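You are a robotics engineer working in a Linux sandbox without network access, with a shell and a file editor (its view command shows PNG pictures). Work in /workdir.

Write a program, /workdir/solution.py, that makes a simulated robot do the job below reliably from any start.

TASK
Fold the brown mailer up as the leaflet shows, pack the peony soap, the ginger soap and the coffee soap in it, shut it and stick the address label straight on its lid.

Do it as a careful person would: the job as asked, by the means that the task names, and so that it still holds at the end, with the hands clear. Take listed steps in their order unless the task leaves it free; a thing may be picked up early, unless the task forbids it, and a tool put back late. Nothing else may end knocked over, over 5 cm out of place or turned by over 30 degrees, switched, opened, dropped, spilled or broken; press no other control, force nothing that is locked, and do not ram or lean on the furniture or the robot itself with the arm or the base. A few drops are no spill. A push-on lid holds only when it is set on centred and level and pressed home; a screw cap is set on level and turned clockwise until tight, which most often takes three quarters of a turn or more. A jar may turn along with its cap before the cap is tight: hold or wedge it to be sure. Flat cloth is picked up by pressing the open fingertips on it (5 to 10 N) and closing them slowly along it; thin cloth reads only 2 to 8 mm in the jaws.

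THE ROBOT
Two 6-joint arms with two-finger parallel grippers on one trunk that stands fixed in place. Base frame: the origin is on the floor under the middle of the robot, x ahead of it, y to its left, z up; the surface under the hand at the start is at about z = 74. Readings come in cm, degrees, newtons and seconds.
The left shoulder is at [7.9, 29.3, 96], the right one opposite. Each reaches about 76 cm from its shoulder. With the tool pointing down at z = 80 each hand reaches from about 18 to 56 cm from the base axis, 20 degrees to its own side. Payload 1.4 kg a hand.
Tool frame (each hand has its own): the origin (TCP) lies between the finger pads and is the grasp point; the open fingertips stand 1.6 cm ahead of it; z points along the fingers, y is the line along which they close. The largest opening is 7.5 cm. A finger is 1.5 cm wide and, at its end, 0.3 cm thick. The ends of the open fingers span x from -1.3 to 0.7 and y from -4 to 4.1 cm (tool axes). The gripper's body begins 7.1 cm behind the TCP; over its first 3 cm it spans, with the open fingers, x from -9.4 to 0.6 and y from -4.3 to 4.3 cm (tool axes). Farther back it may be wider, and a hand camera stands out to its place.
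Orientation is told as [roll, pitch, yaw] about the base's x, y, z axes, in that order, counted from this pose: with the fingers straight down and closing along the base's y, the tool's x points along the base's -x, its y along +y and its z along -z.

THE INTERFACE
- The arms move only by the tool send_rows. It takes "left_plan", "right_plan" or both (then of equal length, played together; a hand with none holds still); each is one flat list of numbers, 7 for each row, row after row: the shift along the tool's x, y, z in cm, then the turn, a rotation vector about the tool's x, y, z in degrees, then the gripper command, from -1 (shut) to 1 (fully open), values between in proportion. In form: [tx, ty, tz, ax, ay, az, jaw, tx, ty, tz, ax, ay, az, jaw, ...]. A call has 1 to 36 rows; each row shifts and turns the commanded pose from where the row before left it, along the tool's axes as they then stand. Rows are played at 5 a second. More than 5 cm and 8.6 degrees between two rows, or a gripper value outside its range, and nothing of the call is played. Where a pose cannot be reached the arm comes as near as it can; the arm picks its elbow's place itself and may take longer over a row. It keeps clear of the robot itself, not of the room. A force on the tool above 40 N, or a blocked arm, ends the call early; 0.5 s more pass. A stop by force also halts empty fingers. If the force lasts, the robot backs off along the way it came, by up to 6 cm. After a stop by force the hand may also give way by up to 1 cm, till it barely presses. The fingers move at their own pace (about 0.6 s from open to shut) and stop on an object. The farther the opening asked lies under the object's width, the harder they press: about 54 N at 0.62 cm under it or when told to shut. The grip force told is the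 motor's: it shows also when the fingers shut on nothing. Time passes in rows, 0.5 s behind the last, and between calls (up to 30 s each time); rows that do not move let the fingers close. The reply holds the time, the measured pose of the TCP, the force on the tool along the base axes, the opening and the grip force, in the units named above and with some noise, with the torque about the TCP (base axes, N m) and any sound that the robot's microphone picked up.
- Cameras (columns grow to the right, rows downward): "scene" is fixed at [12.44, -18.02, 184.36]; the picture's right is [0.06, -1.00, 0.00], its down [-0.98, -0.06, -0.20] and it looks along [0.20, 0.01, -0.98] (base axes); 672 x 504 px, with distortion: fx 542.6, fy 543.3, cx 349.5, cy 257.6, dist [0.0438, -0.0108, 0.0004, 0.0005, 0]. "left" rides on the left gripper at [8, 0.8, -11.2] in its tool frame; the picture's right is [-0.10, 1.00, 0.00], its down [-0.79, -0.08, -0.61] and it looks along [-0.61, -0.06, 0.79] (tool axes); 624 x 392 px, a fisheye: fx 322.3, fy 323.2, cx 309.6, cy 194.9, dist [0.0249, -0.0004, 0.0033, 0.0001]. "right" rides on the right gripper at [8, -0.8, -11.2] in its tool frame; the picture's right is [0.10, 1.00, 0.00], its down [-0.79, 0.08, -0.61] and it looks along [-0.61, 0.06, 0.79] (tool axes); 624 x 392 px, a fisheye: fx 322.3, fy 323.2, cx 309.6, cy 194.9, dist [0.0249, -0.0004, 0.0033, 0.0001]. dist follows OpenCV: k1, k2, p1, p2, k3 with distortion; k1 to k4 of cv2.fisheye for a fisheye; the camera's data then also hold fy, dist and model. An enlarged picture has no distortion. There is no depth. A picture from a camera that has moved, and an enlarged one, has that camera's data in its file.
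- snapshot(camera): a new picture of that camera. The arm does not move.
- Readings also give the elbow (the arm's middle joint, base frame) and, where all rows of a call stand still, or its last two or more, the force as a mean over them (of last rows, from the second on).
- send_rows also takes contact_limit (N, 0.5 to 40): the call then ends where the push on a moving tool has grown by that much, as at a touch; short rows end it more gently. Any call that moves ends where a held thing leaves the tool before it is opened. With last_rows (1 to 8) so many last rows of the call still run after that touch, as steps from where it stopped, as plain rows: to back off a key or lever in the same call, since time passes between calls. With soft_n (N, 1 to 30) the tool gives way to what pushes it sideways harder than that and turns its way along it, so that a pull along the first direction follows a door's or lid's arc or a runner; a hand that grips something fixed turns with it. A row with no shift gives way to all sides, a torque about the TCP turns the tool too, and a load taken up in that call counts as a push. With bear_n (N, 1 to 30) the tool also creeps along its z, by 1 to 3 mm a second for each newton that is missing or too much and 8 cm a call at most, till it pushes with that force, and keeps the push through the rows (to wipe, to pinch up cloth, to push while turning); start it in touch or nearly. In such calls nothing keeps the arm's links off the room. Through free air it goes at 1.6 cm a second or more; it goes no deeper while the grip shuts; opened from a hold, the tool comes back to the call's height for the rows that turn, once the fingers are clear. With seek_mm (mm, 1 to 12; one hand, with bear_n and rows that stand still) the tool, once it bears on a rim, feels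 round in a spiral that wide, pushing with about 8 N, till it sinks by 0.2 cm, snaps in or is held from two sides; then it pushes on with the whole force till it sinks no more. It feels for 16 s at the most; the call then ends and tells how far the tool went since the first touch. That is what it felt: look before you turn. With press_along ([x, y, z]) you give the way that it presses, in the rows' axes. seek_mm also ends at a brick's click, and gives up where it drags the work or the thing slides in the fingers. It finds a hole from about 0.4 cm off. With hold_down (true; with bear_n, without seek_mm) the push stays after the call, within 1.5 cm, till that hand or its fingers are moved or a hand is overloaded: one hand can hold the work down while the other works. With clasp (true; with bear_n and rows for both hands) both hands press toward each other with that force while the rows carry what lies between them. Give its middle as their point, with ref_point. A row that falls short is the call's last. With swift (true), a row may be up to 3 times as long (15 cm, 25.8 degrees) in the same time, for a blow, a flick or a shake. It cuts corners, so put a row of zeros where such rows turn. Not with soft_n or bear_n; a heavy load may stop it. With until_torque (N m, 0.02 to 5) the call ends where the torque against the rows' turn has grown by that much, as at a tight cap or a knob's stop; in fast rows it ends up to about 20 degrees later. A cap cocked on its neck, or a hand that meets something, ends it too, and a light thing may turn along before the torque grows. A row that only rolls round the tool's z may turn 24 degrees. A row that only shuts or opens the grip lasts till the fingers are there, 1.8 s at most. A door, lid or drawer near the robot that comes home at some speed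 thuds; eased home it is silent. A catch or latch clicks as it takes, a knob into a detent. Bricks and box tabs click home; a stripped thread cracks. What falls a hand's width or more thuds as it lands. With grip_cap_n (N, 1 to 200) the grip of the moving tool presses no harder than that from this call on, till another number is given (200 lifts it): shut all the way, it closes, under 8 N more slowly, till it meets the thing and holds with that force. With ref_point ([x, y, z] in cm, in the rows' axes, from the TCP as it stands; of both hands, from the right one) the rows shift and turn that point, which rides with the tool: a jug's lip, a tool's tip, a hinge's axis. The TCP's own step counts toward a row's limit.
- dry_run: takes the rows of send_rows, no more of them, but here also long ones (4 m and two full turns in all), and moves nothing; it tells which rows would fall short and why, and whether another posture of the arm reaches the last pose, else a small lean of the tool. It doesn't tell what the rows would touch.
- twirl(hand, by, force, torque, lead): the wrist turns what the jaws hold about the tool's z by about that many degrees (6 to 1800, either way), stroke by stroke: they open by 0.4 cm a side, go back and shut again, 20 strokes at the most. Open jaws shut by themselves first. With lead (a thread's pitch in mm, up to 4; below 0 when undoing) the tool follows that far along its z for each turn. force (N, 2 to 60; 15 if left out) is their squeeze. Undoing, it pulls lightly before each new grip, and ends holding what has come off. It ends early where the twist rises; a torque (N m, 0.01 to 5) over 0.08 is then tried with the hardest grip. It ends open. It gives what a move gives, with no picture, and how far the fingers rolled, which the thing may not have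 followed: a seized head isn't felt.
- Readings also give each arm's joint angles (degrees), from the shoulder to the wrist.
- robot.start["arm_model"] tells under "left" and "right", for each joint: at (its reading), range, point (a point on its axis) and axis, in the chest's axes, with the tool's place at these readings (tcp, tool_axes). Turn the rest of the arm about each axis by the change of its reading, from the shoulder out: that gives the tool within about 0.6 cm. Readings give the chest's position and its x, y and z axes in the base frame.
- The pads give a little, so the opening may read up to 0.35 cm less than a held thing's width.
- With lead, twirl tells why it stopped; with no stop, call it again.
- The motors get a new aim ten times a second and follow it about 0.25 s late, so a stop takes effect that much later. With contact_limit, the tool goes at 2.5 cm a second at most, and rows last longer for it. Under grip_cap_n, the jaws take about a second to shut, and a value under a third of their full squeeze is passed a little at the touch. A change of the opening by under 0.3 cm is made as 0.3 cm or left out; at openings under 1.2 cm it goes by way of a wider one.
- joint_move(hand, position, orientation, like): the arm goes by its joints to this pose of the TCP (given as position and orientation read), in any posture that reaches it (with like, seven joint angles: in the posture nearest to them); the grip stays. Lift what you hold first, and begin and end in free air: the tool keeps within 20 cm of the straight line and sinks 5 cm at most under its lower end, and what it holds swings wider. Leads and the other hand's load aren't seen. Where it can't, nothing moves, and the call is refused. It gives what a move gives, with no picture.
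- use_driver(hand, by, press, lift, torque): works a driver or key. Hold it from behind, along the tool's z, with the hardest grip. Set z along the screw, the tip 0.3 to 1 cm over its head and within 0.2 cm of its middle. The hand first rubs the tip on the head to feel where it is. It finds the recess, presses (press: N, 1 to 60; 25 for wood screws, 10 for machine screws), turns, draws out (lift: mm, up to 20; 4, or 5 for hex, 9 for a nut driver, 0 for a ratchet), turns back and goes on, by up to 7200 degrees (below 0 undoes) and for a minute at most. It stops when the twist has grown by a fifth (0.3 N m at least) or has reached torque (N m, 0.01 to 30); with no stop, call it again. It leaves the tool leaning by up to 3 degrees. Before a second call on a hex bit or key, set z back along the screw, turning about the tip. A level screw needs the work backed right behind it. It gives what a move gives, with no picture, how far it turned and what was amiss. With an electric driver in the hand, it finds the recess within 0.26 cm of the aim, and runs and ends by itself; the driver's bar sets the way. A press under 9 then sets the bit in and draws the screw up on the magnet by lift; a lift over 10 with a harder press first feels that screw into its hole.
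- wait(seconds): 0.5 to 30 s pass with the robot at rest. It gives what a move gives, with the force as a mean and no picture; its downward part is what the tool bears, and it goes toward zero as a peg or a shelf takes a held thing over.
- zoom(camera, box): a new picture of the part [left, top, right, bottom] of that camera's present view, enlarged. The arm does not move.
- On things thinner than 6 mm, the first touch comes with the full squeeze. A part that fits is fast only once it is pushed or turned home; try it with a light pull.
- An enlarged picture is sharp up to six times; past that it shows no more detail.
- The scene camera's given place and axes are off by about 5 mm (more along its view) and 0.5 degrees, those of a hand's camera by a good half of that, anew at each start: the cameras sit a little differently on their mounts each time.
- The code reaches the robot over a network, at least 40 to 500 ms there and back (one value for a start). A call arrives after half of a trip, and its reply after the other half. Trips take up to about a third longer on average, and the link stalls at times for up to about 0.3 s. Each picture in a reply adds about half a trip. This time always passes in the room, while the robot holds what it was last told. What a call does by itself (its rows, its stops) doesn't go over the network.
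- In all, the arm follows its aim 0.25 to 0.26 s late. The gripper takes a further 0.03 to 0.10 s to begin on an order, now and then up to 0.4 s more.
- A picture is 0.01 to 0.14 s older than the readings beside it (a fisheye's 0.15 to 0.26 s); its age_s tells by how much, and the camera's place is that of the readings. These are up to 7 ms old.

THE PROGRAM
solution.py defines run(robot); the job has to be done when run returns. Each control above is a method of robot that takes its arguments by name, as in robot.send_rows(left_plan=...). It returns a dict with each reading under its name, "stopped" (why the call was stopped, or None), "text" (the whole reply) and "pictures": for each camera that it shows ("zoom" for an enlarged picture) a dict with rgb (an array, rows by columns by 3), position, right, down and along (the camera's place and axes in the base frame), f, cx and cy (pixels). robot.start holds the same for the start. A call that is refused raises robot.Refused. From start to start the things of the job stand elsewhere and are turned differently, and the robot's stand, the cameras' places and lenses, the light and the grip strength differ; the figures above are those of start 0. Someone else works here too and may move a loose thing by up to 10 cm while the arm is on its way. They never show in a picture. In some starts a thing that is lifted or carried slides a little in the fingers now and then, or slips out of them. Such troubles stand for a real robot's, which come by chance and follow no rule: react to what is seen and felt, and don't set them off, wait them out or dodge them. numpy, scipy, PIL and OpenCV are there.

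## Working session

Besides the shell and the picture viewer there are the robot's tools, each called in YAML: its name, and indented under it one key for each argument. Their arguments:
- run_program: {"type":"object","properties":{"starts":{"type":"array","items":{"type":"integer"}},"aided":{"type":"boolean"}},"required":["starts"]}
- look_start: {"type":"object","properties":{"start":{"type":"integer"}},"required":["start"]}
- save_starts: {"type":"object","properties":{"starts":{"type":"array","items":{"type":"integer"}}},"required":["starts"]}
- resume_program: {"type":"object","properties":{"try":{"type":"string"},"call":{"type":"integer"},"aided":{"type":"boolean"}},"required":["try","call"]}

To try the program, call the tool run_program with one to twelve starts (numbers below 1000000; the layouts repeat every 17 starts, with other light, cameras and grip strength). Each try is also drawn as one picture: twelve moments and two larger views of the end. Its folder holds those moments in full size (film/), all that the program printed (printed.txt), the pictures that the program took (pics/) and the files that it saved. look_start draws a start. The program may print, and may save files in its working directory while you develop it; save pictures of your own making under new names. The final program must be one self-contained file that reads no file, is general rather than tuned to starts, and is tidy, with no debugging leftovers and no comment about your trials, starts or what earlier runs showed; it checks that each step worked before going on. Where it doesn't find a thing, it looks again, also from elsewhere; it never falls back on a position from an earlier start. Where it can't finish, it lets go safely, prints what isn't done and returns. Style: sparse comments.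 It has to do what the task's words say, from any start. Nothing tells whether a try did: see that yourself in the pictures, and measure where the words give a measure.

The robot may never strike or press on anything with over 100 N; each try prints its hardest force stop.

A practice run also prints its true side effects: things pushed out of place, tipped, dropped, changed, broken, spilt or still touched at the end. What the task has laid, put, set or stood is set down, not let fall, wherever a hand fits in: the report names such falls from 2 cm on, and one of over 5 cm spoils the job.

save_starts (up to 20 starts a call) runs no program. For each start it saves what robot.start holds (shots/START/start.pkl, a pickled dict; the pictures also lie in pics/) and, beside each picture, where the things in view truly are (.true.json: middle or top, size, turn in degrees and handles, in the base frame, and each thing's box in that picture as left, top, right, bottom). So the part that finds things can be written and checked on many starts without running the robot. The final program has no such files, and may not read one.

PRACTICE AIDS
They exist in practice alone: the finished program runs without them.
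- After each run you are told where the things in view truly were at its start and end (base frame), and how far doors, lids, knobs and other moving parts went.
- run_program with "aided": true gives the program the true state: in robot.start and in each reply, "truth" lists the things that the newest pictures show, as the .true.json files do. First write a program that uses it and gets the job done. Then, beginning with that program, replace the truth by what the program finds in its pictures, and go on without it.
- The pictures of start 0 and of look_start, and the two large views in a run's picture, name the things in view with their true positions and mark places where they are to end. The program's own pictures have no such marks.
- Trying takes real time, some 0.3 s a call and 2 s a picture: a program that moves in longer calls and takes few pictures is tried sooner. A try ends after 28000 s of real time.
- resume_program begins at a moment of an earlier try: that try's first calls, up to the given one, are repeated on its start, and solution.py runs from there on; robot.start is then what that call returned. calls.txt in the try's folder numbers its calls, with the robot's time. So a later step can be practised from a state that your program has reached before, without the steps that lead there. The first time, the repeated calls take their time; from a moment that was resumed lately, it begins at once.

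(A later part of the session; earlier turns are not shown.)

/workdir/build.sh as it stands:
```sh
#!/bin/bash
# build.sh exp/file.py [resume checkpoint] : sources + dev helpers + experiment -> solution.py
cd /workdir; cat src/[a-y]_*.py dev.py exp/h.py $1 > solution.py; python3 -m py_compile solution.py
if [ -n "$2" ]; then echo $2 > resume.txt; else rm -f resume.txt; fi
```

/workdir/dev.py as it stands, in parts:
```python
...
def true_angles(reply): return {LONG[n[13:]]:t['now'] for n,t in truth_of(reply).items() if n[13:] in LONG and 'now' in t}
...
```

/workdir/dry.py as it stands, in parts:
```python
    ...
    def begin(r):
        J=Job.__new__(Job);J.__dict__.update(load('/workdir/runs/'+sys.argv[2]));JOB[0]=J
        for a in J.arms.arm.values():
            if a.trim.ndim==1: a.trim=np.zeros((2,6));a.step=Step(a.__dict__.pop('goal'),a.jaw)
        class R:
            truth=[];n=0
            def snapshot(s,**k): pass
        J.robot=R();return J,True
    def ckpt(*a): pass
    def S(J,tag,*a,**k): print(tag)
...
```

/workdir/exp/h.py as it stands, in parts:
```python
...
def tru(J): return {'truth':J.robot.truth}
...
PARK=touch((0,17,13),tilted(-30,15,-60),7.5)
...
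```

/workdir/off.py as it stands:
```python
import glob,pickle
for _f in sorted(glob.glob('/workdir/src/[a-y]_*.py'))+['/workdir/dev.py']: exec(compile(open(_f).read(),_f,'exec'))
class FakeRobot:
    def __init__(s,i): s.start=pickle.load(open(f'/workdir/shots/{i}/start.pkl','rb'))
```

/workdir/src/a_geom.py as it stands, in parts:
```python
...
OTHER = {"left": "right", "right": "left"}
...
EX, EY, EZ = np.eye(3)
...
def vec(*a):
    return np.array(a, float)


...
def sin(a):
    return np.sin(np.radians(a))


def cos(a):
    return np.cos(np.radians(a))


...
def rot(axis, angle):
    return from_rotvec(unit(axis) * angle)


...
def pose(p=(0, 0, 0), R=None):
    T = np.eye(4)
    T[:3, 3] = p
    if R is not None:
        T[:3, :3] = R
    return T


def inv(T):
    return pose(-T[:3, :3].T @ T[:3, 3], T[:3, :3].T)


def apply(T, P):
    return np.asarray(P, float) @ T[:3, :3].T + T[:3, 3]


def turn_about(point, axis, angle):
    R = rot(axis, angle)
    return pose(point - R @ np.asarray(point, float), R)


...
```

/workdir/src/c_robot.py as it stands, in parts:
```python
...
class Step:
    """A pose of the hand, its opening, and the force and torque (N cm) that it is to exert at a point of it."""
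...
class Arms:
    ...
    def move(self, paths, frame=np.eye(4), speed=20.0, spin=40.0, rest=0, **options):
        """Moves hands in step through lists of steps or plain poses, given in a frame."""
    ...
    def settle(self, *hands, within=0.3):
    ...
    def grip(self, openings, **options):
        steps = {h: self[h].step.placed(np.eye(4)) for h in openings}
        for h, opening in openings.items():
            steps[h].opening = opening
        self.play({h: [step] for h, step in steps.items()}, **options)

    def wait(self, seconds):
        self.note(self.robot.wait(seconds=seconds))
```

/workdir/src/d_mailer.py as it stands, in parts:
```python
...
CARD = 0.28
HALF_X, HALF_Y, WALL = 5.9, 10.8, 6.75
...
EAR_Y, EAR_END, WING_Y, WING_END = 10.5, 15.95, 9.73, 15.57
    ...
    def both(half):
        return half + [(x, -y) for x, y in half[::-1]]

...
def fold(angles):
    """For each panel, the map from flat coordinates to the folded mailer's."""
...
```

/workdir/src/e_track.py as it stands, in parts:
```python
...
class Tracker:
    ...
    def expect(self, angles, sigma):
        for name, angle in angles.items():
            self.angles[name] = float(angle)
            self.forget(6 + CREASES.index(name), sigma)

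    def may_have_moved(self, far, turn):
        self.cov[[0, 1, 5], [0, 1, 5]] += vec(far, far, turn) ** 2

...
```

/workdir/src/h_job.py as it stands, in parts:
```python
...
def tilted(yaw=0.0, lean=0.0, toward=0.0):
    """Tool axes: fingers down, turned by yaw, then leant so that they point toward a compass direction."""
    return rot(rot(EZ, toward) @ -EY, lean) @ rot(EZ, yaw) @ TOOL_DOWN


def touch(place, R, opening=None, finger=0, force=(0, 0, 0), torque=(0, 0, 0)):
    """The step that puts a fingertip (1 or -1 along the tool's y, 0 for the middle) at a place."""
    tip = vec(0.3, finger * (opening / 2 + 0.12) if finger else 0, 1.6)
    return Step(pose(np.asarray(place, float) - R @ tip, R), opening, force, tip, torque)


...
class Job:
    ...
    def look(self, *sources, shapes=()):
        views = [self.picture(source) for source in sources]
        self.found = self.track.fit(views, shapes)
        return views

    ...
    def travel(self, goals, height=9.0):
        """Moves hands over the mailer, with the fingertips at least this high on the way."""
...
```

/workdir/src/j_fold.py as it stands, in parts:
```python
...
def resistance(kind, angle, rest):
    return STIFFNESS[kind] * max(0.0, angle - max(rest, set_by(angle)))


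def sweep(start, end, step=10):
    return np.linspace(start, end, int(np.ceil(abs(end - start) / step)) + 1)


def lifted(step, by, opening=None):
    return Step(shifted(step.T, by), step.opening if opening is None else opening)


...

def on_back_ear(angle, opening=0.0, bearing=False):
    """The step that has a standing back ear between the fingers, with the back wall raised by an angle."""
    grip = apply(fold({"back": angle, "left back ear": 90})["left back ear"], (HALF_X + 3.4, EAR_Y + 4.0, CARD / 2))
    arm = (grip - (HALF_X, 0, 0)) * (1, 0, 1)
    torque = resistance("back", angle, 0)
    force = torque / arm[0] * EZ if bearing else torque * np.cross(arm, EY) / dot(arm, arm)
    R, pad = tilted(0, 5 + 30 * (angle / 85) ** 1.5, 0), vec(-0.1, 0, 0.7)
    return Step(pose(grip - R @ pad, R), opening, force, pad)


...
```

```bash
cd /workdir && cat src/c_robot.py src/d_mailer.py src/a_geom.py
```

```text
class Kinematics:
    """Closed-form inverse kinematics of one arm, from the robot's own arm model."""

    def __init__(self, model, chest):
        keep = [0, 1, 3, 4, 5, 6]
        self.q0 = np.array(model["at"])[keep]
        self.range = np.array(model["range"])[keep]
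        self.point = np.array(model["point"])[keep] + chest
        self.axis = unit(np.array(model["axis"])[keep])
        u, _, v = np.linalg.svd(np.array(model["tool_axes"]).T)
        self.tool0 = pose(np.array(model["tcp"]) + chest, u @ v)
        p, a = self.point, self.axis
        wrist = p[4] + a[4] * ((p[5] - p[4]) @ a[4])
        self.wrist_in_tool = apply(inv(self.tool0), wrist)
        self.radial0 = np.cross(a[1], EZ)
        flat = [vec((x - p[0]) @ self.radial0, x[2]) for x in (p[1], p[2], p[3], wrist)]
        self.shoulder = flat[0]
        links = np.diff(flat, axis=0)
        self.length = norm(links)
        self.slope0 = atan2(links[:, 1], links[:, 0])

    def frames(self, q):
        T, out = np.eye(4), []
        for p, a, d in zip(self.point, self.axis, q - self.q0):
            T = T @ turn_about(p, a, d)
            out.append(T)
        return np.array(out)

    def tool(self, q):
        return self.frames(q)[-1] @ self.tool0

    def joints(self, q):
        """A point on each joint's axis, the axes, and the tool's pose."""
        F = self.frames(q)
        R = F[:, :3, :3]
        return dot(R, self.point[:, None]) + F[:, :3, 3], dot(R, self.axis[:, None]), F[-1] @ self.tool0

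    def solve(self, T):
        w = apply(T, self.wrist_in_tool) - self.point[0] * (1, 1, 0)
        radial = unit(w * (1, 1, 0))
        slope3 = atan2(T[2, 2], T[:3, 2] @ radial)
        d = vec(w @ radial, w[2]) - self.length[2] * vec(cos(slope3), sin(slope3)) - self.shoulder
        a, b, c = self.length[0], self.length[1], norm(d)
        slack = a + b - c
        c = min(c, a + b - 1e-6)
        line = atan2(d[1], d[0])
        slope1 = line + np.degrees(np.arccos(np.clip((a * a + c * c - b * b) / (2 * a * c), -1, 1)))
        slope2 = line - np.degrees(np.arccos(np.clip((b * b + c * c - a * a) / (2 * b * c), -1, 1)))
        sink = wrap(self.slope0 - (slope1, slope2, slope3))
        swing = atan2(self.radial0[0] * radial[1] - self.radial0[1] * radial[0], self.radial0 @ radial)
        q = self.q0 + (swing * self.axis[0][2], sink[0], sink[1] - sink[0], wrap(sink[2] - sink[1]), 0, 0)
        for j, k in ((4, 2), (5, 0)):
            F = self.frames(q)[-1]
            n, have, want = F[:3, :3] @ self.axis[j], (F @ self.tool0)[:3, k], T[:3, k]
            q[j] += atan2(np.linalg.det([n, have, want]), have @ want - (have @ n) * (want @ n))
        q[5] = wrap(q[5])
        return q, slack

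    def margin(self, T):
        """Degrees to the nearest joint limit; below zero the pose is out of reach."""
        q, slack = self.solve(T)
        return min(np.min(q - self.range[:, 0]), np.min(self.range[:, 1] - q), 10 * (slack - 0.5))


def read_pose(reply, hand):
    R = Rotation.from_euler("xyz", reply[hand + "_orientation"], degrees=True).as_matrix()
    return pose(reply[hand + "_position"], R @ TOOL_DOWN)


def screw(axis, point, origin):
    """Twist about origin of a one-degree turn about each given line."""
    axis = np.atleast_2d(axis)
    return np.hstack([np.radians(np.cross(axis, origin - point)), axis]).T


def slide(direction):
    direction = np.atleast_2d(direction)
    return np.hstack([direction, 0 * direction]).T


class Step:
    """A pose of the hand, its opening, and the force and torque (N cm) that it is to exert at a point of it."""

    def __init__(self, T, opening=None, force=(0, 0, 0), point=(0.3, 0, 1.6), torque=(0, 0, 0)):
        self.T, self.opening = T, opening
        self.load = np.r_[force, np.cross(T[:3, :3] @ point, force) + torque].astype(float)

    def placed(self, frame, opening=None):
        step = Step(frame @ self.T, opening if self.opening is None else self.opening)
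        step.load = (self.load.reshape(2, 3) @ frame[:3, :3].T).ravel()
        return step

    def mirrored(self, side):
        M = np.diag([1.0, side, 1.0, 1.0])
        step = Step(M @ self.T @ M, self.opening)
        step.load = self.load * (1, side, 1, side, 1, side)
        return step

    def toward(self, other, s):
        step = Step(blend(self.T, other.T, s), self.opening + s * (other.opening - self.opening))
        step.load = self.load + s * (other.load - self.load)
        return step


def as_steps(path):
    return [g if isinstance(g, Step) else Step(g) for g in (path if isinstance(path, list) else [path])]


class Arm:
    """One arm: where it truly is, given its readings, and what to command to get it somewhere."""

    LAG = vec(0.32, 1.1, 0.87, 0.75, 0.6, 0.63)
    BIAS = vec(0, -0.13, -0.2, -0.1, 0, 0)
    STIFFNESS = vec(140, 140, 140, 17.5, 17.5, 17.5)
    PLAY = vec(0.22, 0.08, 0.06, 0.0, 0.08, 0.1)
    # Joint offsets, sag, link lengths, base shift, tool shift, passing error, camera mount.
    SPREAD = np.r_[1.3, 2.0, 2.5, 2.5, 2.0, 3.0, [0.7] * 3, [0.2] * 3, [0.5] * 3, [0.1] * 3,
                   [0.07] * 3, [0.15] * 3, [0.17] * 3, [0.2] * 3]
    PASSING, MOUNT = slice(18, 24), slice(24, 30)

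    def __init__(self, name, start):
        self.name = name
        self.kin = Kinematics(start["arm_model"][name], np.array(start["chest position"]))
        self.error = np.zeros(len(self.SPREAD))
        self.aim = self.read = read_pose(start, name)
        self.eye = inv(self.read) @ Camera(start["pictures"][name]).T
        self.q = self.want = self.kin.solve(self.read)[0]
        self.way = np.zeros(6)
        self.trim = np.zeros((2, 6))
        self.step = Step(self.read, OPEN)
        self.width = OPEN
        self.force = np.zeros(3)

    def model(self, q, way, with_slopes=False):
        e = self.error
        points, axes, T = self.kin.joints(q)
        load = np.cross(apply(T, (-3, 0, -10)) - points[1:4], -EZ) @ axes[1] / 30
        points, axes, T = self.kin.joints(q + e[:6] + np.r_[0, e[6:9] * load, 0, 0] - self.PLAY * way)
        shifts = slide(np.vstack([unit(np.diff(points[1:5], axis=0)), np.eye(3), T[:3, :3].T]))
        true = nudged(T, shifts @ e[9:18] + e[self.PASSING])
        if not with_slopes:
            return true
        turns = screw(axes, points, T[:3, 3])
        return true, np.hstack([turns, turns[:, 1:4] * load, shifts, np.eye(6)])

    def camera_pose(self, q):
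        """The hand camera's true pose, and how its twist depends on the arm's errors."""
        T, slopes = self.model(q, self.push(), True)
        C = T @ nudged(self.eye, self.error[self.MOUNT])
        carry = np.hstack([slide(np.eye(3)), screw(np.eye(3), T[:3, 3], C[:3, 3])])
        return C, np.hstack([carry @ slopes, np.kron(np.eye(2), T[:3, :3])])

    def push(self):
        return np.tanh((self.kin.solve(self.aim)[0] - self.q) / 0.3)

    @property
    def goal(self):
        return self.step.T

    @property
    def at(self):
        return self.model(self.q, self.push())

    def update(self, reply):
        self.read = read_pose(reply, self.name)
        self.q = self.kin.solve(self.read)[0]
        self.width = reply[self.name + "_width"]
        self.force = np.array(reply[self.name + "_wrist_force"])

    def reading_for(self, T, way):
        guess = T
        for _ in range(3):
            q = self.kin.solve(guess)[0]
            guess = guess @ inv(self.model(q, way)) @ T
        return guess

    def margin(self, T):
        return self.kin.margin(self.reading_for(T, 0.0))

    def rows(self, steps):
        """Commanded poses for steps; each joint is led by what its friction and its load hold it back."""
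        out, want, way = [], self.want, self.way
        for step in steps:
            q = self.kin.solve(self.reading_for(step.T, 0.0))[0]
            loaded = q + step.load @ self.jacobian(q) / self.STIFFNESS
            way = np.clip(way + (loaded - want) / 0.15, -1, 1)
            self.trim = self.trim * np.exp(-np.abs(loaded - want) / 6)
            want = loaded
            led = np.clip(loaded + self.lead(q, way), *(self.kin.range + (0.3, -0.3)).T)
            out.append((self.kin.tool(led), step, want, way))
        return out

    def jacobian(self, q):
        points, axes, T = self.kin.joints(q)
        return np.hstack([np.cross(axes, T[:3, 3] - points), axes]).T

    def exerted(self, point=(0.3, 0, 1.6)):
        """The force at a point of the hand that best explains how far the joints are held back."""
        J = self.jacobian(self.q)
        J = J[:3] + np.cross(J[3:].T, self.read[:3, :3] @ point).T
        behind = self.kin.solve(self.aim)[0] - self.q - self.BIAS - 0.7 * self.LAG * self.way
        return np.linalg.lstsq((J / self.STIFFNESS / self.LAG).T, behind / self.LAG, rcond=None)[0]

    def lead(self, q, way):
        points, axes, T = self.kin.joints(q)
        lever = np.abs(np.cross(apply(T, (-3, 0, -10)) - points, EZ) @ axes[1])
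        lag = self.LAG + self.PLAY + (0, 0.033 * (lever[1] - 35), 0, 0.02 * lever[3], 0, 0)
        return way * (lag + np.where(way > 0, *self.trim)) + self.BIAS

    def miss(self):
        tips = [apply(T, [(0, 4, 1.6), (0, -4, 1.6)]) for T in (self.goal, self.at)]
        return norm(tips[0] - tips[1]).max()

    def correct(self):
        """Adds to each joint's lead what it fell short by in free air, or turns a joint round that went well past."""
        short = self.kin.solve(self.reading_for(self.goal, 0.0))[0] - (self.q - self.PLAY * self.push())
        self.way = self.way.copy()
        for j, size in enumerate((0.2, 0.2, 0.25, 0.4, 0.4, 0.8)):
            if abs(self.way[j]) > 0.99 and self.way[j] * short[j] > 0:
                self.trim[int(short[j] < 0), j] += 0.8 * abs(short[j])
            elif abs(short[j]) > size:
                self.way[j] = np.sign(short[j])
                self.trim[int(short[j] < 0), j] = -0.15
        self.trim = np.clip(self.trim, -0.8, 0.8)

    def let_be(self):
        self.aim, self.want, self.way = self.read, self.q, np.zeros(6)
        self.step = Step(self.at, self.step.opening)


class Arms:
    """Turns paths of true hand poses into rows and keeps track of what was commanded."""

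    def __init__(self, robot):
        self.robot = robot
        self.reply = robot.start
        self.arm = {h: Arm(h, robot.start) for h in HANDS}
        self.sounds = ""

    def __getitem__(self, hand):
        return self.arm[hand]

    def note(self, reply):
        self.reply = reply
        self.sounds += " ".join(line for line in reply["text"].splitlines() if "sound" in line)
        for arm in self.arm.values():
            arm.update(reply)

    def play(self, steps, **options):
        """Plays steps for one or both hands. Returns False where the call ended early."""
        rows = {h: self[h].rows(s) for h, s in steps.items()}
        fine, last = [], {h: self[h].aim for h in rows}
        for row in zip(*rows.values()):
            far = np.max([gap(last[h], r[0]) for h, r in zip(rows, row)], axis=0)
            n = int(max(1, np.ceil(far[0] / 4.9), np.ceil(far[1] / 8.5)))
            fine += [{h: (blend(last[h], r[0], (i + 1) / n), *r[1:]) for h, r in zip(rows, row)} for i in range(n)]
            last = {h: r[0] for h, r in zip(rows, row)}
        for first in range(0, len(fine), 36):
            part, plans = fine[first:first + 36], {}
            for h in rows:
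                aims = [self[h].aim] + [row[h][0] for row in part]
                plans[h + "_plan"] = []
                for before, after, row in zip(aims, aims[1:], part):
                    change = inv(before) @ after
                    jaw = np.clip(2 * row[h][1].opening / OPEN - 1, -1, 1)
                    plans[h + "_plan"] += [round(float(x), 4) for x in (*change[:3, 3], *rotvec(change[:3, :3]), jaw)]
            reply = self.robot.send_rows(**plans, **options)
            ended = re.search(r"(?:as far as the arm can:|stopped in) row (\d+)", reply["text"])
            for h, row in part[min(int(ended.group(1)), len(part)) - 1 if ended else -1].items():
                self[h].aim, self[h].step, self[h].want, self[h].way = row
            self.note(reply)
            if "now the measured one" in reply["text"]:
                for arm in self.arm.values():
                    arm.let_be()
            if ended or reply["stopped"]:
                return False
        return True

    def move(self, paths, frame=np.eye(4), speed=20.0, spin=40.0, rest=0, **options):
        """Moves hands in step through lists of steps or plain poses, given in a frame."""
        paths = {h: as_steps(p) for h, p in paths.items()}
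        last = {h: self[h].step for h in paths}
        steps = {h: [] for h in paths}
        for k in range(max(map(len, paths.values()))):
            goals = {h: p[min(k, len(p) - 1)].placed(frame, last[h].opening) for h, p in paths.items()}
            far = np.max([gap(last[h].T, goals[h].T) for h in paths], axis=0)
            n = int(max(1, np.ceil(5 * far[0] / speed - 0.05), np.ceil(5 * far[1] / spin - 0.05)))
            for h in paths:
                steps[h] += [last[h].toward(goals[h], (i + 1) / n) for i in range(n)]
            last = goals
        return self.play({h: s + s[-1:] * rest for h, s in steps.items()}, **options)

    def settle(self, *hands, within=0.3):
        for _ in range(2):
            off = [h for h in hands if self[h].miss() > within]
            if not off:
                break
            for h in off:
                self[h].correct()
            self.play({h: [self[h].step] * 2 for h in off})

    def grip(self, openings, **options):
        steps = {h: self[h].step.placed(np.eye(4)) for h in openings}
        for h, opening in openings.items():
            steps[h].opening = opening
        self.play({h: [step] for h, step in steps.items()}, **options)

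    def wait(self, seconds):
        self.note(self.robot.wait(seconds=seconds))


# The blank in its own frame (cm): origin under the middle of the base, x toward the lid, y to the left.
CARD = 0.28
HALF_X, HALF_Y, WALL = 5.9, 10.8, 6.75
LID_X, TUCK_X, TUCK_END = 12.65, 24.15, 30.3
TOP_Y, INNER_Y, INNER_END = 17.65, 18.35, 24.82
EAR_Y, EAR_END, WING_Y, WING_END = 10.5, 15.95, 9.73, 15.57


def blank_panels():
    """name: (parent, point on the crease, crease axis, outline)."""
    def both(half):
        return half + [(x, -y) for x, y in half[::-1]]

    notch = [(-12.63 + 1.07 * sin(a), 1.07 * cos(a)) for a in (0, 25, 50, 77)]
    panels = {
        "base": (None, None, None, both([(-HALF_X, HALF_Y), (HALF_X, HALF_Y)])),
        "front": ("base", (-HALF_X, 0), EY, both([(-HALF_X, EAR_Y), (-12.63, EAR_Y)] + notch)),
        "back": ("base", (HALF_X, 0), -EY, both([(HALF_X, EAR_Y), (LID_X, EAR_Y)])),
        "lid": ("back", (LID_X, 0), -EY, both([(LID_X, WING_Y), (TUCK_X, WING_Y)])),
        "tuck": ("lid", (TUCK_X, 0), -EY,
                 both([(TUCK_X, 9.22), (28.1, 9.22), (28.95, 9.05), (29.65, 8.58), (30.13, 7.87), (TUCK_END, 7.0)])),
    }
    ear = [(6.17, EAR_Y), (6.17, 15.55), (6.57, EAR_END), (10.85, EAR_END), (12.22, 13.5), (12.42, EAR_Y)]
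    wing = [(12.95, WING_Y), (13.1, 10.75), (13.55, 11.8), (14.2, 12.7), (15.1, 13.65), (16.3, 14.6),
            (17.8, WING_END), (21.4, WING_END), (23.45, WING_Y)]
    for hand, s in SIDE.items():
        def side(points):
            return [(x, s * y) for x, y in points]

        def strip(y0, x0, y1, x1):
            return side([(-x0, y0), (x0, y0), (x1, y1), (-x1, y1)])

        panels[hand + " outer"] = ("base", (0, s * HALF_Y), s * EX, strip(HALF_Y, 6.02, TOP_Y, 6.02))
        panels[hand + " top"] = (hand + " outer", (0, s * TOP_Y), s * EX, strip(TOP_Y, 5.62, INNER_Y, 5.6))
        panels[hand + " inner"] = (hand + " top", (0, s * INNER_Y), s * EX, strip(INNER_Y, 5.6, INNER_END, 5.33))
        panels[hand + " front ear"] = ("front", (0, s * EAR_Y), s * EX, side([(-x, y) for x, y in ear]))
        panels[hand + " back ear"] = ("back", (0, s * EAR_Y), s * EX, side(ear))
        panels[hand + " wing"] = ("lid", (0, s * WING_Y), s * EX, side(wing))
    return panels


PANELS = blank_panels()
NAMES = list(PANELS)
CREASES = NAMES[1:]


def fold(angles):
    """For each panel, the map from flat coordinates to the folded mailer's."""
    frames = {"base": np.eye(4)}
    for name in CREASES:
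        parent, point, axis, _ = PANELS[name]
        frames[name] = frames[parent] @ turn_about(vec(*point, CARD / 2), axis, angles.get(name, 0.0))
    return frames


def moved_by(name):
    return [] if name == "base" else [name] + moved_by(PANELS[name][0])


def sides_of(outline):
    """Start, end and outward normal of each side of a polygon."""
    a = np.array(outline, float)
    b = np.roll(a, -1, axis=0)
    t = unit(b - a) * np.sign(np.sum(a[:, 0] * b[:, 1] - a[:, 1] * b[:, 0]))
    return a, b, np.column_stack([t[:, 1], -t[:, 0]])


def panel_bounds():
    """Each panel's convex outline as rows of (normal, distance)."""
    bounds = np.tile(vec(0, 0, 1), (len(NAMES), 12, 1))
    for k, name in enumerate(NAMES):
        a, _, n = sides_of(cv2.convexHull(np.float32(PANELS[name][3]))[:, 0])
        bounds[k, :len(a)] = np.column_stack([n, dot(a, n)])
    return bounds


BOUNDS = panel_bounds()


def depth_in(points):
    """How far flat points (..., panel, 2) lie inside their panels."""
    return np.min(BOUNDS[..., 2] - dot(points[..., None, :], BOUNDS[..., :2]), axis=-1)


def edge_samples(step=0.7):
    """Points along all panel outlines: panel, place, outward normal, and the panel across a crease or -1."""
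    rows = []
    for k, name in enumerate(NAMES):
        for a, b, n in zip(*sides_of(PANELS[name][3])):
            count = max(1, int(norm(b - a) / step))
            for s in (np.arange(count) + 0.5) / count:
                p = a + s * (b - a)
                across = np.flatnonzero(depth_in(np.tile(p + 0.05 * n, (len(NAMES), 1))) > 0)
                rows.append((k, *p, 0, *n, 0, across[0] if len(across) else -1))
    rows = np.array(rows)
    return rows[:, 0].astype(int), rows[:, 1:4], rows[:, 4:7], rows[:, 7].astype(int)


EDGE_PANEL, EDGE_POINT, EDGE_NORMAL, EDGE_ACROSS = edge_samples()
CARRIES = np.array([[c in moved_by(name) for c in CREASES] for name in NAMES], float)


def hits(frames, eye, points):
    """For each ray from eye through a point and each panel: where it meets it, in units of the point's range."""
    back = np.array([inv(F) for F in frames])
    origin = back[:, :3, :3] @ eye + back[:, :3, 3]
    ray = np.einsum("kij,nj->nki", back[:, :3, :3], points - eye)
    t = (CARD / 2 - origin[:, 2]) / np.where(np.abs(ray[..., 2]) < 1e-9, 1e-9, ray[..., 2])
    inside = depth_in(origin[:, :2] + t[..., None] * ray[..., :2]) > 0
    return np.where(inside & (t > 0), t, np.inf)


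def box_corners(x, y, z):
    return np.array([(a, b, c) for a in x for b in y for c in z], float)


def hand_parts(hand, opening):
    """The hand as convex pieces in its tool frame."""
    finger = [(1.6, -0.4, 0.25), (0.0, -1.4, 0.45), (-1.7, -3.0, 0.7), (-5.5, -6.8, 2.3), (-7.1, -7.6, 2.3)]
    parts = []
    for s in (1, -1):
        rings = [box_corners((x, 0.65), (s * opening / 2, s * (opening / 2 + thick)), (z,)) for z, x, thick in finger]
        parts += [np.vstack(rings[:3]), np.vstack(rings[2:])]
    y = 0.8 * SIDE[hand]
    return parts + [box_corners((-9.4, 0.6), (-4.3, 4.3), (-7.1, -10.1)),
                    box_corners((-7.6, -1.2), (-3.2, 3.2), (-10.1, -20.0)),
                    np.vstack([box_corners((-1.5,), (-1.2, 1.2), (-11, -14)), box_corners((9,), (y - 1, y + 1), (-13, -15))]),
                    box_corners((6.3, 11.5), (y - 2.2, y + 2.2), (-10.2, -15.5))]
import re

import cv2
import numpy as np
from scipy import ndimage, optimize
from scipy.spatial.transform import Rotation

HANDS = ("left", "right")
SIDE = {"left": 1.0, "right": -1.0}
OTHER = {"left": "right", "right": "left"}
TOOL_DOWN = np.diag([-1.0, 1.0, -1.0])
EX, EY, EZ = np.eye(3)
TABLE = 74.0
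OPEN = 7.5


class Failed(Exception):
    pass


def vec(*a):
    return np.array(a, float)


def norm(v):
    return np.linalg.norm(v, axis=-1)


def unit(v):
    v = np.asarray(v, float)
    return v / np.maximum(norm(v), 1e-12)[..., None]


def dot(a, b):
    return np.sum(a * b, axis=-1)


def sin(a):
    return np.sin(np.radians(a))


def cos(a):
    return np.cos(np.radians(a))


def atan2(y, x):
    return np.degrees(np.arctan2(y, x))


def wrap(a, period=360.0):
    return (a + period / 2) % period - period / 2


def from_rotvec(v):
    return cv2.Rodrigues(np.radians(np.asarray(v, float)))[0]


def rot(axis, angle):
    return from_rotvec(unit(axis) * angle)


def rotvec(R):
    return Rotation.from_matrix(R).as_rotvec(degrees=True)


def pose(p=(0, 0, 0), R=None):
    T = np.eye(4)
    T[:3, 3] = p
    if R is not None:
        T[:3, :3] = R
    return T


def inv(T):
    return pose(-T[:3, :3].T @ T[:3, 3], T[:3, :3].T)


def apply(T, P):
    return np.asarray(P, float) @ T[:3, :3].T + T[:3, 3]


def turn_about(point, axis, angle):
    R = rot(axis, angle)
    return pose(point - R @ np.asarray(point, float), R)


def shifted(T, d):
    return pose(T[:3, 3] + d, T[:3, :3])


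def nudged(T, twist):
    """T shifted and turned about its own origin, along the base axes."""
    return pose(T[:3, 3] + twist[:3], from_rotvec(twist[3:]) @ T[:3, :3])


def twist_between(A, B):
    return np.r_[B[:3, 3] - A[:3, 3], rotvec(B[:3, :3] @ A[:3, :3].T)]


def blend(A, B, s):
    return nudged(A, s * twist_between(A, B))


def gap(A, B):
    return norm(twist_between(A, B).reshape(2, 3))


def heading(T):
    return atan2(T[1, 0], T[0, 0])


def on_table(x, y, turn):
    return pose((x, y, TABLE), rot(EZ, turn))
```

View /workdir/runs/034_start10/film.png

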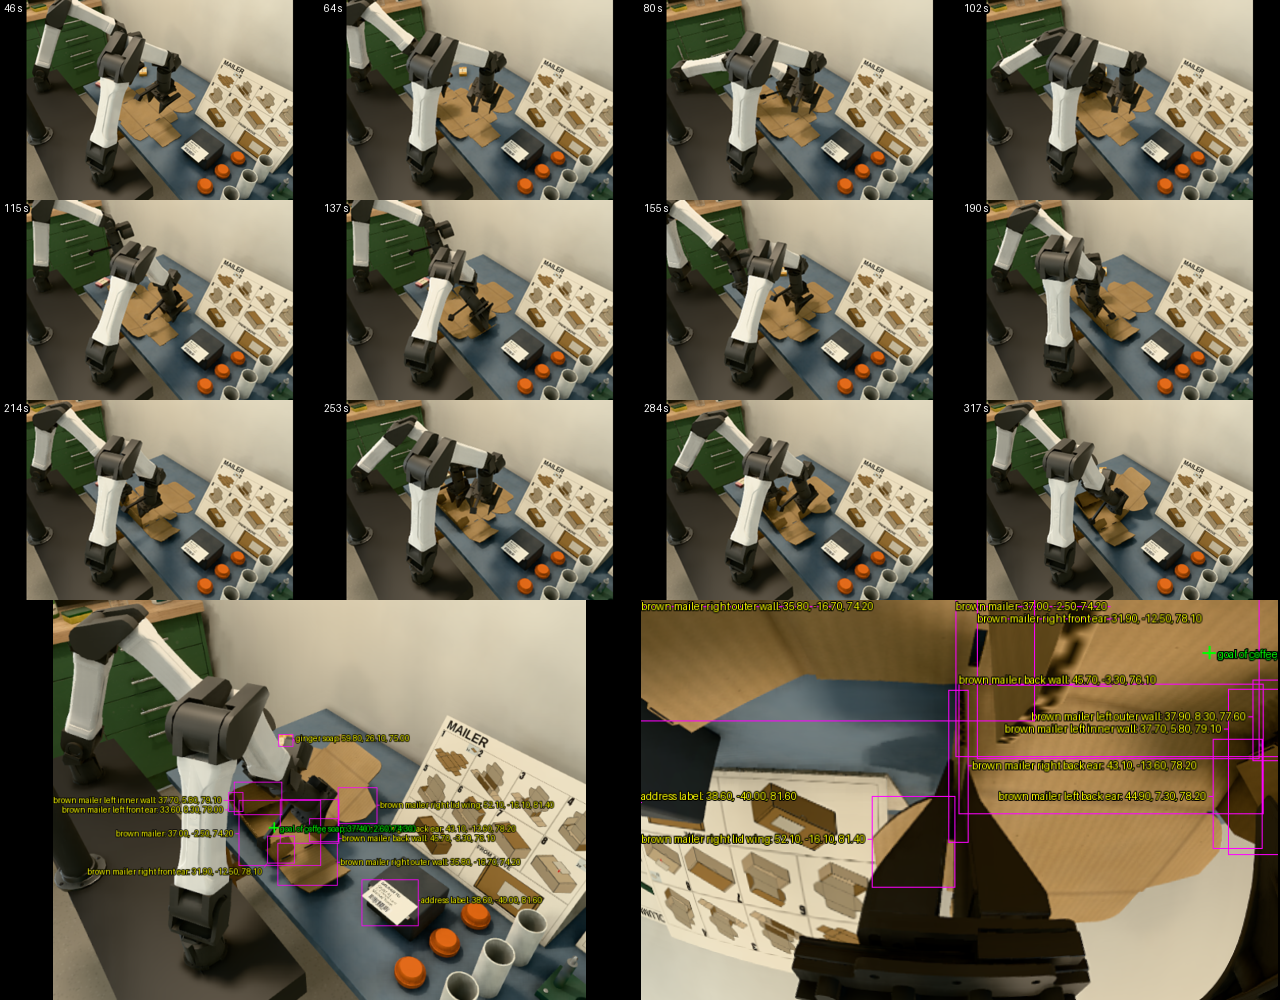

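```bash
cd /workdir && head -60 runs/034_start10/printed.txt; ls runs/034_start10 runs/034_start10/pics runs/034_start10/film; cat lg.py
```

```text
  look43  [132 135] [39.06 -1.53] -0.7 
rolled l[-6.1 5.9 0.6] e[-0.1 -0.1 0.3][ 0. -0. -0.] x[ 1. 0. -10.] w6.2 M[-0.1 -0.3] -0 F47 
  look49  [127 143] [38.79 -1.28] -0.4 
  look51  [110 122] [38.94 -1.57] -0.9 
rolled l[ 8.5 10.3 0.7] e[-0.1 -0.3 0.3][ 0. 0. -1.] x[ 1. 0. -13.] w4.9 M[-0.1 0.2] -0 lbe56 
  look57  [105 122] [38.98 -1.08] -0.6 lbe22/24
  look59  [ 95 109] [38.78 -0.91] -0.5 
rolled l[ 0.3 18.3 0.7] e[ 0.3 -0.1 0.3][-1. 0. -0.] x[ 0. -0. -11.] w5.9 M[-0.1 0.1] -0 lbe24 li53 lt2 
again l[ 0.2 18.3 0.6] e[ 0.2 -0.1 0.2][-0. 0. -0.] x[ 0. -0. -11.] w6.0 M[-0.1 0.2] -0 li66 
  look67  [112 134] [38.51 -0.4 ] -1.1 
  look70  [112 123] [38.64 -0.4 ] -1.1 
rolled r[ 8.2 10.5 0.4] e[-0.4 -0.1 -0. ][-1. 1. -0.] x[ 1. -0. -10.] w4.8 M[-0.1 -0.6] 1 li30 rbe55 
  look76  [116 131] [38.42 -0.98] -0.6 
  look78  [ 95 111] [38.32 -1.14] -0.5 
rolled r[-0.3 18.5 0.7] e[-0.3 0. 0.2][-1. 1. 1.] x[ 1. -1. -10.] w5.5 M[-0. -0.6] 1 rbe23 ri53 rt2 
again r[-0.2 18.4 0.6] e[-0.2 -0.1 0.1][-0. 1. 0.] x[ 1. -0. -11.] w5.7 M[-0. -0.7] 1 ri65 
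  look85  [117 131] [37.93 -1.65] 0.2 
over l[-1.5 6.5 3.3] e[0. 0. 0.8][-0. -0. 0.] x[ 5. -2. -13.] w5.0 M[ 0.4 -0.2] -0 F142 lfe-13 rfe-13 
  look98  [332 405] [38.35 -1.71] -0.3 lfe0/-3 rfe-0/-3
frontf M[-0.1 -0.2] 0 lfe-3 rfe-3 ri30 
over l[-5.4 7.6 4.3] e[-0.4 0.4 0.4][0. 1. 0.] x[-4. -1. -3.] w0.0 r[-6. 5.5 4.5] e[0. 0. 0.][-0. 0. -1.] x[ 0. -0. -10.] w0.3 M[-0.1 0. ] 1 F88 lfe172 
  look109  [230 270] [38.49 -1.47] 0.6 lfe96/93
fearf M[-0.2 -0.2] 0 lfe93 
over l[-5.4 5.7 4.5] e[0.6 0.2 0.1][-0. -0. -1.] x[ -0. -0. -11.] w0.3 r[-5.1 7.4 4.2] e[-0.1 0.1 0.2][0. 1. 1.] x[-4. -1. -3.] w0.0 M[ 0.4 -0.4] -2 rfe172 
  look120  [250 295] [38.04 -1.81] -0.4 
fearf M[-0. -0.1] 0 rfe93 
over l[8.5 6.7 1. ] e[-0.2 -0.1 -0.2][-0. 0. -0.] x[ 0. -1. -4.] w5.0 M[-0. -0.1] 0 F74 lbe170 
  look132  [239 304] [38.08 -1.91] -0.5 
earf M[-0.1 0. ] 0 lbe90 
over r[8.4 6.7 0.6] e[-0.3 -0.1 -0.5][-0. 1. 0.] x[-0. -0. -3.] w5.0 M[-0.1 0. ] 0 rbe172 
  look142  [273 314] [37.99 -1.71] -0.5 
earf M[ 0. -0.2] 1 rbe90 
== ears call 142
pinch r[ 8.6 10.3 3. ] e[-0.3 -0.2 -0.2][0. 0. 0.] x[ 0. 0. -1.] w0.3 M[ 0. -0.2] 1  
half r[ 6.3 11. 3.6] e[ 1. 0.5 -0.8][ 0. -1. 3.] x[-6. -0. 7.] w0.3 M[-0.7 -0.5] -3 B14 
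back r[ 4.3 11.1 3.9] e[1.9 0.6 1. ][-1. -3. 4.] x[-2. -1. -5.] w0.2 M[-1.1 -0.6] -5 B34 
alone r[ 4.3 11.1 3.9] e[1.9 0.6 1. ][-1. -3. 4.] x[-2. -1. -6.] w0.2 M[-1.2 -0.6] -4  
  look154  [ 95 239] [37.14 -1.97] -3.6 B85/34
== back call 154
under l[-0.3 22.2 -0. ] e[-0.6 3.8 -0.8][7. 2. 2.] x[ 3. -12. -14.] w0.0 M[-0.3 -1.7] -0 li22 rbe93 
arc l[ 0.4 17.8 4.5] e[0.1 0.3 0.3][ 0. -0. -0.] x[ 2. -4. -4.] w0.0 M[-0.4 -1.9] -0 li56 lo7 lt8 
arc l[ 0.7 14. 7.9] e[0.4 0.1 0.6][-0. -1. -0.] x[ 1. -4. -2.] w0.0 M[-0.5 -1.9] 1 li65 lo32 lt12 
arc l[0.8 9.7 8.9] e[ 0.5 -0.1 1. ][-1. -1. -0.] x[ 2. -5. -4.] w1.9 M[-0.5 -1.9] 1 li74 lo58 
roll l[0.7 7.1 9.1] e[ 0.4 -0.5 1.4][-2. -1. -1.] x[ 3. -5. -9.] w3.8 M[-0.5 -1.9] 1 lfe101 li99 lo62 
roll l[0.8 4.8 8.9] e[ 0.5 -2.1 3. ][-5. -2. -2.] x[ 4. -4. -13.] w4.1 M[-0.5 -1.9] 1 lfe137 lo77 
roll l[0.8 4.4 7.9] e[ 0.5 -3.4 4. ][-7. -3. -3.] x[ 7. -3. -19.] w3.0 M[-0.5 -1.9] 1 lfe161 lo85 
roll l[0.9 5.9 6.8] e[ 0.6 -3.9 4.6][-7. -2. -3.] x[ 10. -2. -29.] w1.0 M[-0.5 -1.9] 1 lfe164 li96 lo90 
squeezed l[1.1 6.7 6.6] e[ 0.8 -3.6 4.4][-6. -2. -3.] x[ 10. -1. -29.] w0.0 M[-0.5 -1.9] 1 lbe91 lo91 
== squeezed call 168
  !! 169 |stopped in row 4 (left hand): the force on the tool passed its limit at 43 N (the readings are from after the stop); the commanded pose is now the measured one
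down l[1.3 6.2 7.1] e[0. 0. 0.][0. 0. 0.] x[ 0. -0. -1.] w0.0 M[-0.5 -1.9] 1 lfe118 lt10 |stopped in row 4 (left hand): the force on the tool passed its limit at 43 N (the readings are from after the stop); the commanded pose is now the measured one
open M[-0.1 -0.6] -1 lbe90 lfe90 li118 lt18 rbe89 
open M[-0.1 -0.5] -1 li116 lo90 lt22 
runs/034_start10:
calls.txt
ck_back.pkl
ck_ears.pkl
ck_squeezed.pkl
film
film.png
log.pkl
look_043.pkl
look_049.pkl
look_051.pkl
look_057.pkl
look_059.pkl
look_067.pkl
look_070.pkl
look_076.pkl
look_078.pkl
look_085.pkl
look_098.pkl
look_109.pkl
look_120.pkl
look_132.pkl
look_142.pkl
look_154.pkl
pics
printed.txt
solution.py

runs/034_start10/film:
00_46s.png
01_64s.png
02_80s.png
03_102s.png
04_115s.png
05_137s.png
06_155s.png
07_190s.png
08_214s.png
09_253s.png
10_284s.png
11_317s.png

runs/034_start10/pics:
051_right.json
051_right.png
055_left.json
055_left.png
063_left.json
063_left.png
065_left.json
065_left.png
073_left.json
073_left.png
076_left.json
076_left.png
086_left.json
086_left.png
090_right.json
090_right.png
098_right.json
098_right.png
100_right.json
100_right.png
110_right.json
110_right.png
124_left.json
124_left.png
125_right.json
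125_right.png
138_left.json
138_left.png
151_right.json
151_right.png
165_left.json
165_left.png
177_right.json
177_right.png
190_left.json
190_left.png
204_right.json
204_right.png
import sys
exec(open('/workdir/off.py').read())
run=glob.glob(f'runs/{sys.argv[1]}*')[0]
L=pickle.load(open(run+'/log.pkl','rb'));J=load(sorted(glob.glob(run+'/look_*.pkl'))[-1])['track']
for i,l in list(enumerate(L))[int(sys.argv[2]):int(sys.argv[3]) or None]:
    o=[]
    for h in HANDS:
        A=J.arms[h];T=inv(J.place)@A.model(A.kin.solve(l[h]['read'])[0],0.);G=inv(J.place)@l[h]['goal']
        o.append(f"{h[0]}{apply(T,(.3,0,1.6)).round(1)} g{apply(G,(.3,0,1.6)).round(1)} f{np.round(l[h]['f'])} w{l[h]['w']:.1f}")
    print(i,re.sub(r'\s+',' ',' '.join(o)),l.get('text',''))
```

```bash
cd /workdir && python3 - <<'E'
import re
s=open('src/j_fold.py').read()
i=s.index('def on_back_ear')
s=s[:i]+'''def on_back_ear(start, angle, opening=0.0, press=0.0, lean=3.0):
    """The step that has a standing back ear between the fingers: taken at one angle of the back wall, turned to another."""
    R = tilted(0, lean, 0)
    middle = apply(fold({"back": start, "left back ear": 90})["left back ear"], (HALF_X + 3.3, EAR_Y + 2.8, CARD / 2))
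    hinge = vec(HALF_X, EAR_Y, CARD / 2)
    T = turn_about(hinge, -EY, angle - start) @ touch(middle - 0.5 * R[:, 2], R).T
    torque = resistance("back", angle, 0) + 3 * cos(angle) if press else 0
    return Step(T, opening, -press * EZ, apply(inv(T), hinge), -torque * EY)


def raise_back(job):
    """Lifts the back wall by its ears, hand over hand. The right hand goes on holding it, and with it the blank."""
    stages = [("right", 0, 29), ("left", 29, 58), ("right", 58, 87)]
    job.travel({h: lifted(on_back_ear(a, a, 3.5), 5 * EZ) for h, a, _ in stages[:2]})
    for k, (hand, start, end) in enumerate(stages):
        job.move({hand: [lifted(on_back_ear(start, start, 3.5), 5 * EZ), on_back_ear(start, start, 3.5)]}, speed=12, rest=1)
        job.arms.settle(hand)
        job.arms.grip({hand: 0})
        if k:
            free = on_back_ear(stages[k - 1][1], start, 3.5)
            job.move({hand: [on_back_ear(start, start, press=5)] * 3,
                      OTHER[hand]: [free, free, free, Step(free.T @ pose((0, 0, -5)), 3.5)]}, speed=12)
        job.move({hand: [on_back_ear(start, a, press=5) for a in sweep(start, end, 6)]}, rest=1)
        S(job, 'raised', [hand])
    job.move({"right": on_back_ear(58, 87, press=14)}, rest=1)
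    job.track.expect({"back": 87}, 5)


def at_side(y, z, tilt, lean, opening, force=(0, 0)):
    """The step with the inner fingertip at a place in the box's cross-section."""
    return touch((0.3, y, z), rot(EX, -tilt) @ tilted(0, lean, 0), opening, -1, (0, *force))


def roll_side(job, hand):
    """Carries a side wall up near its corner, then rolls the inner wall over the ears till the fingers have both."""
    start = at_side(25.4, 1.9, 45, 12, 0)
    job.travel({hand: lifted(start, 5 * EZ)})
    job.move({hand: start}, speed=8, rest=1)
    job.arms.settle(hand)
    job.move({hand: [at_side(22.5, 1.7, 45, 12, 0), at_side(19.9, 1.7, 45, 12, 0)]}, speed=6, rest=1)
    S(job, 'under', [hand], -1)
    arc = []
    for a in sweep(14, 104, 6):
        reach = np.interp(a, (14, 50, 104), (9.2, 8.9, 8.3))
        arc.append(at_side(HALF_Y + reach * cos(a), 0.14 + reach * sin(a), 45, min(27, 9 + a / 4), np.interp(a, (35, 75), (0, 4.5)),
                           (0.5 + a / 80) * vec(-sin(a), cos(a))))
    for part in (arc[:5], arc[5:11], arc[11:]):
        job.move({hand: part}, speed=8, rest=1)
        S(job, 'arc', [hand], -1)
    for y, z, tilt, opening, force in ((7.5, 6.7, 30, 4.1, (-1.5, -1)), (8.0, 5.0, 15, 3.0, (-1, -2)),
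                                       (9.0, 3.6, 5, 1.9, (0, -3)), (9.8, 2.8, 0, 1.0, (0, -4))):
        job.move({hand: at_side(y, z, tilt, 27, opening, force)}, speed=5, rest=1)
        S(job, 'roll', [hand], -1)
    job.arms.grip({hand: 0})
    S(job, 'squeezed', [hand], -1)
'''
open('src/j_fold.py','w').write(s)
E
cat > exp/e19.py <<'E'
def run(robot):
    J,resumed=begin(robot)
    raise_back(J)
    J.travel({'left':PARK})
    J.track.may_have_moved(.4,1.5);J.look('left');S(J,'alone',['right'])
    if 'DRY' not in globals() and true_angles(tru(J)).get('back',85)<70: return
    ckpt(J,'back')
    roll_side(J,'left')
    ckpt(J,'squeezed')
    J.move({'left':at_side(10.4,2.8,0,27,0,(0,-18))},rest=2);S(J,'down',['left'],-1)
    J.move({'left':at_side(10.4,2.8,0,27,0)});J.move({'left':at_side(9,2.8,0,27,3)},rest=3);S(J,'open',[]);J.arms.wait(1);S(J,'open',[])
E
cat dev.py; python3 dry.py exp/e19.py 034_start10/ck_ears.pkl 2>&1 | tail -40
```

```text
# development helpers (not part of the final program)
import pickle, time as _time, json as _json, os as _os
np.set_printoptions(precision=2, suppress=True, linewidth=200)
LONG={'left front ear':'left front ear','right front ear':'right front ear','left back ear':'left back ear','right back ear':'right back ear','left outer wall':'left outer','right outer wall':'right outer','left wall top':'left top','right wall top':'right top','left inner wall':'left inner','right inner wall':'right inner','front wall':'front','back wall':'back','lid':'lid','tuck flap':'tuck','left lid wing':'left wing','right lid wing':'right wing'}
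def short(n): return ''.join(w[0] for w in n.split()) if ' ' in n else n[0].upper()
def truth_of(reply): return {t['name']:t for t in reply.get('truth',[]) or []}
def true_angles(reply): return {LONG[n[13:]]:t['now'] for n,t in truth_of(reply).items() if n[13:] in LONG and 'now' in t}
def true_box(reply):
    t=truth_of(reply).get('brown mailer')
    if not t: return None
    B=on_table(*t['centre'][:2],t['yaw']+90)
    ax=[np.cross(t2['axis'],EZ) if n[13:]=='front wall' else None for n,t2 in truth_of(reply).items() if n[13:]=='front wall']
    return B
def fmt_angles(a): return ' '.join(f'{short(k)}{v:.0f}' for k,v in sorted(a.items()) if abs(v)>=.5)
def notes_of(r): return ' '.join('|'+l[:170] for l in r.get('text','').split('\n') if l.strip() and not l.startswith(('time','left_','right_','chest','left joints','right joints','stops so far')))
def overlay(view,path=None,arms=None):
    im=np.ascontiguousarray(view.camera.rgb.copy())
    if view.hidden is not None:
        cs,_=cv2.findContours(view.hidden,cv2.RETR_LIST,cv2.CHAIN_APPROX_NONE);cv2.drawContours(im,cs,-1,(255,0,255),1)
    im=cv2.resize(im,None,fx=2,fy=2,interpolation=cv2.INTER_CUBIC)
    for uv,n,d,w in zip(*getattr(view,'last',[])):
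        c=(0,255,0) if w>.2 and abs(d)<1.5 else (255,0,0)
        cv2.circle(im,tuple(np.int32((uv*2+.5)*8)),12,c,-1,cv2.LINE_AA,3)
    if path: cv2.imwrite(path,im[...,::-1])
    return im
class _P(pickle.Pickler):
    def persistent_id(s,o): return o.__name__ if isinstance(o,type) and globals().get(o.__name__) is o and o.__name__!='Rotation' else None
class _U(pickle.Unpickler):
    def persistent_load(s,n): return globals()[n]
def dump(o,p):
    with open(p,'wb') as f: _P(f).dump(o)
def load(p): return _U(open(p,'rb')).load()
raised
    l n5 m16  
    l n1 m25 lbe/tipA:-0.2 
    l n6 m25 lbe/tipA:-0.2 | r n6 m57  
    l n7 m25 lbe/tipA:-0.2 
raised
    r n8 m30  
    r n1 m39  
    r n6 m39  | l n6 m62  
    r n7 m39  
raised
    r n2 m49  
    l n9 m38 T/body:0.5 
alone
    l n10 m38  
    l n5 m41  
    l n7 m41 li/tipA:-0.4 li/tipB:-0.3 li/rootA:0.1 li/rootB:0.3 
under
    l n6 m42 li/rootA:1.0 
arc
    l n7 m36  
arc
    l n6 m36  
arc
    l n3 m40  
roll
    l n3 m47  
roll
    l n3 m53 lfe/rootB:0.7 lfe/rootA:0.8 
roll
    l n2 m58 lfe/rootB:0.2 lfe/rootA:0.5 
roll
    l n1 m58 lbe/tipA:-0.3 lfe/rootA:0.2 lfe/rootB:0.2 
squeezed
    l n3 m58 lbe/tipA:-0.2 lbe/tipB:-0.1 lfe/rootA:0.2 lfe/rootB:0.2 
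down
    l n1 m58 lbe/tipA:-0.2 lbe/tipB:-0.1 lfe/rootA:0.2 lfe/rootB:0.2 
    l n4 m58  
open
open
```

```bash
cd /workdir && sed -i "s/J.travel({'left':PARK})/J.travel({'left':touch((-1,19,11),tilted(-30,27,-40),0)})/" exp/e19.py && python3 dry.py exp/e19.py 034_start10/ck_ears.pkl 2>&1 | sed -n 11,15p; ./build.sh exp/e19.py 034_start10/ck_ears.pkl
```

```text
    r n8 m30  
    r n1 m39  
    r n6 m39  | l n6 m62  
    r n7 m39  
raised
```

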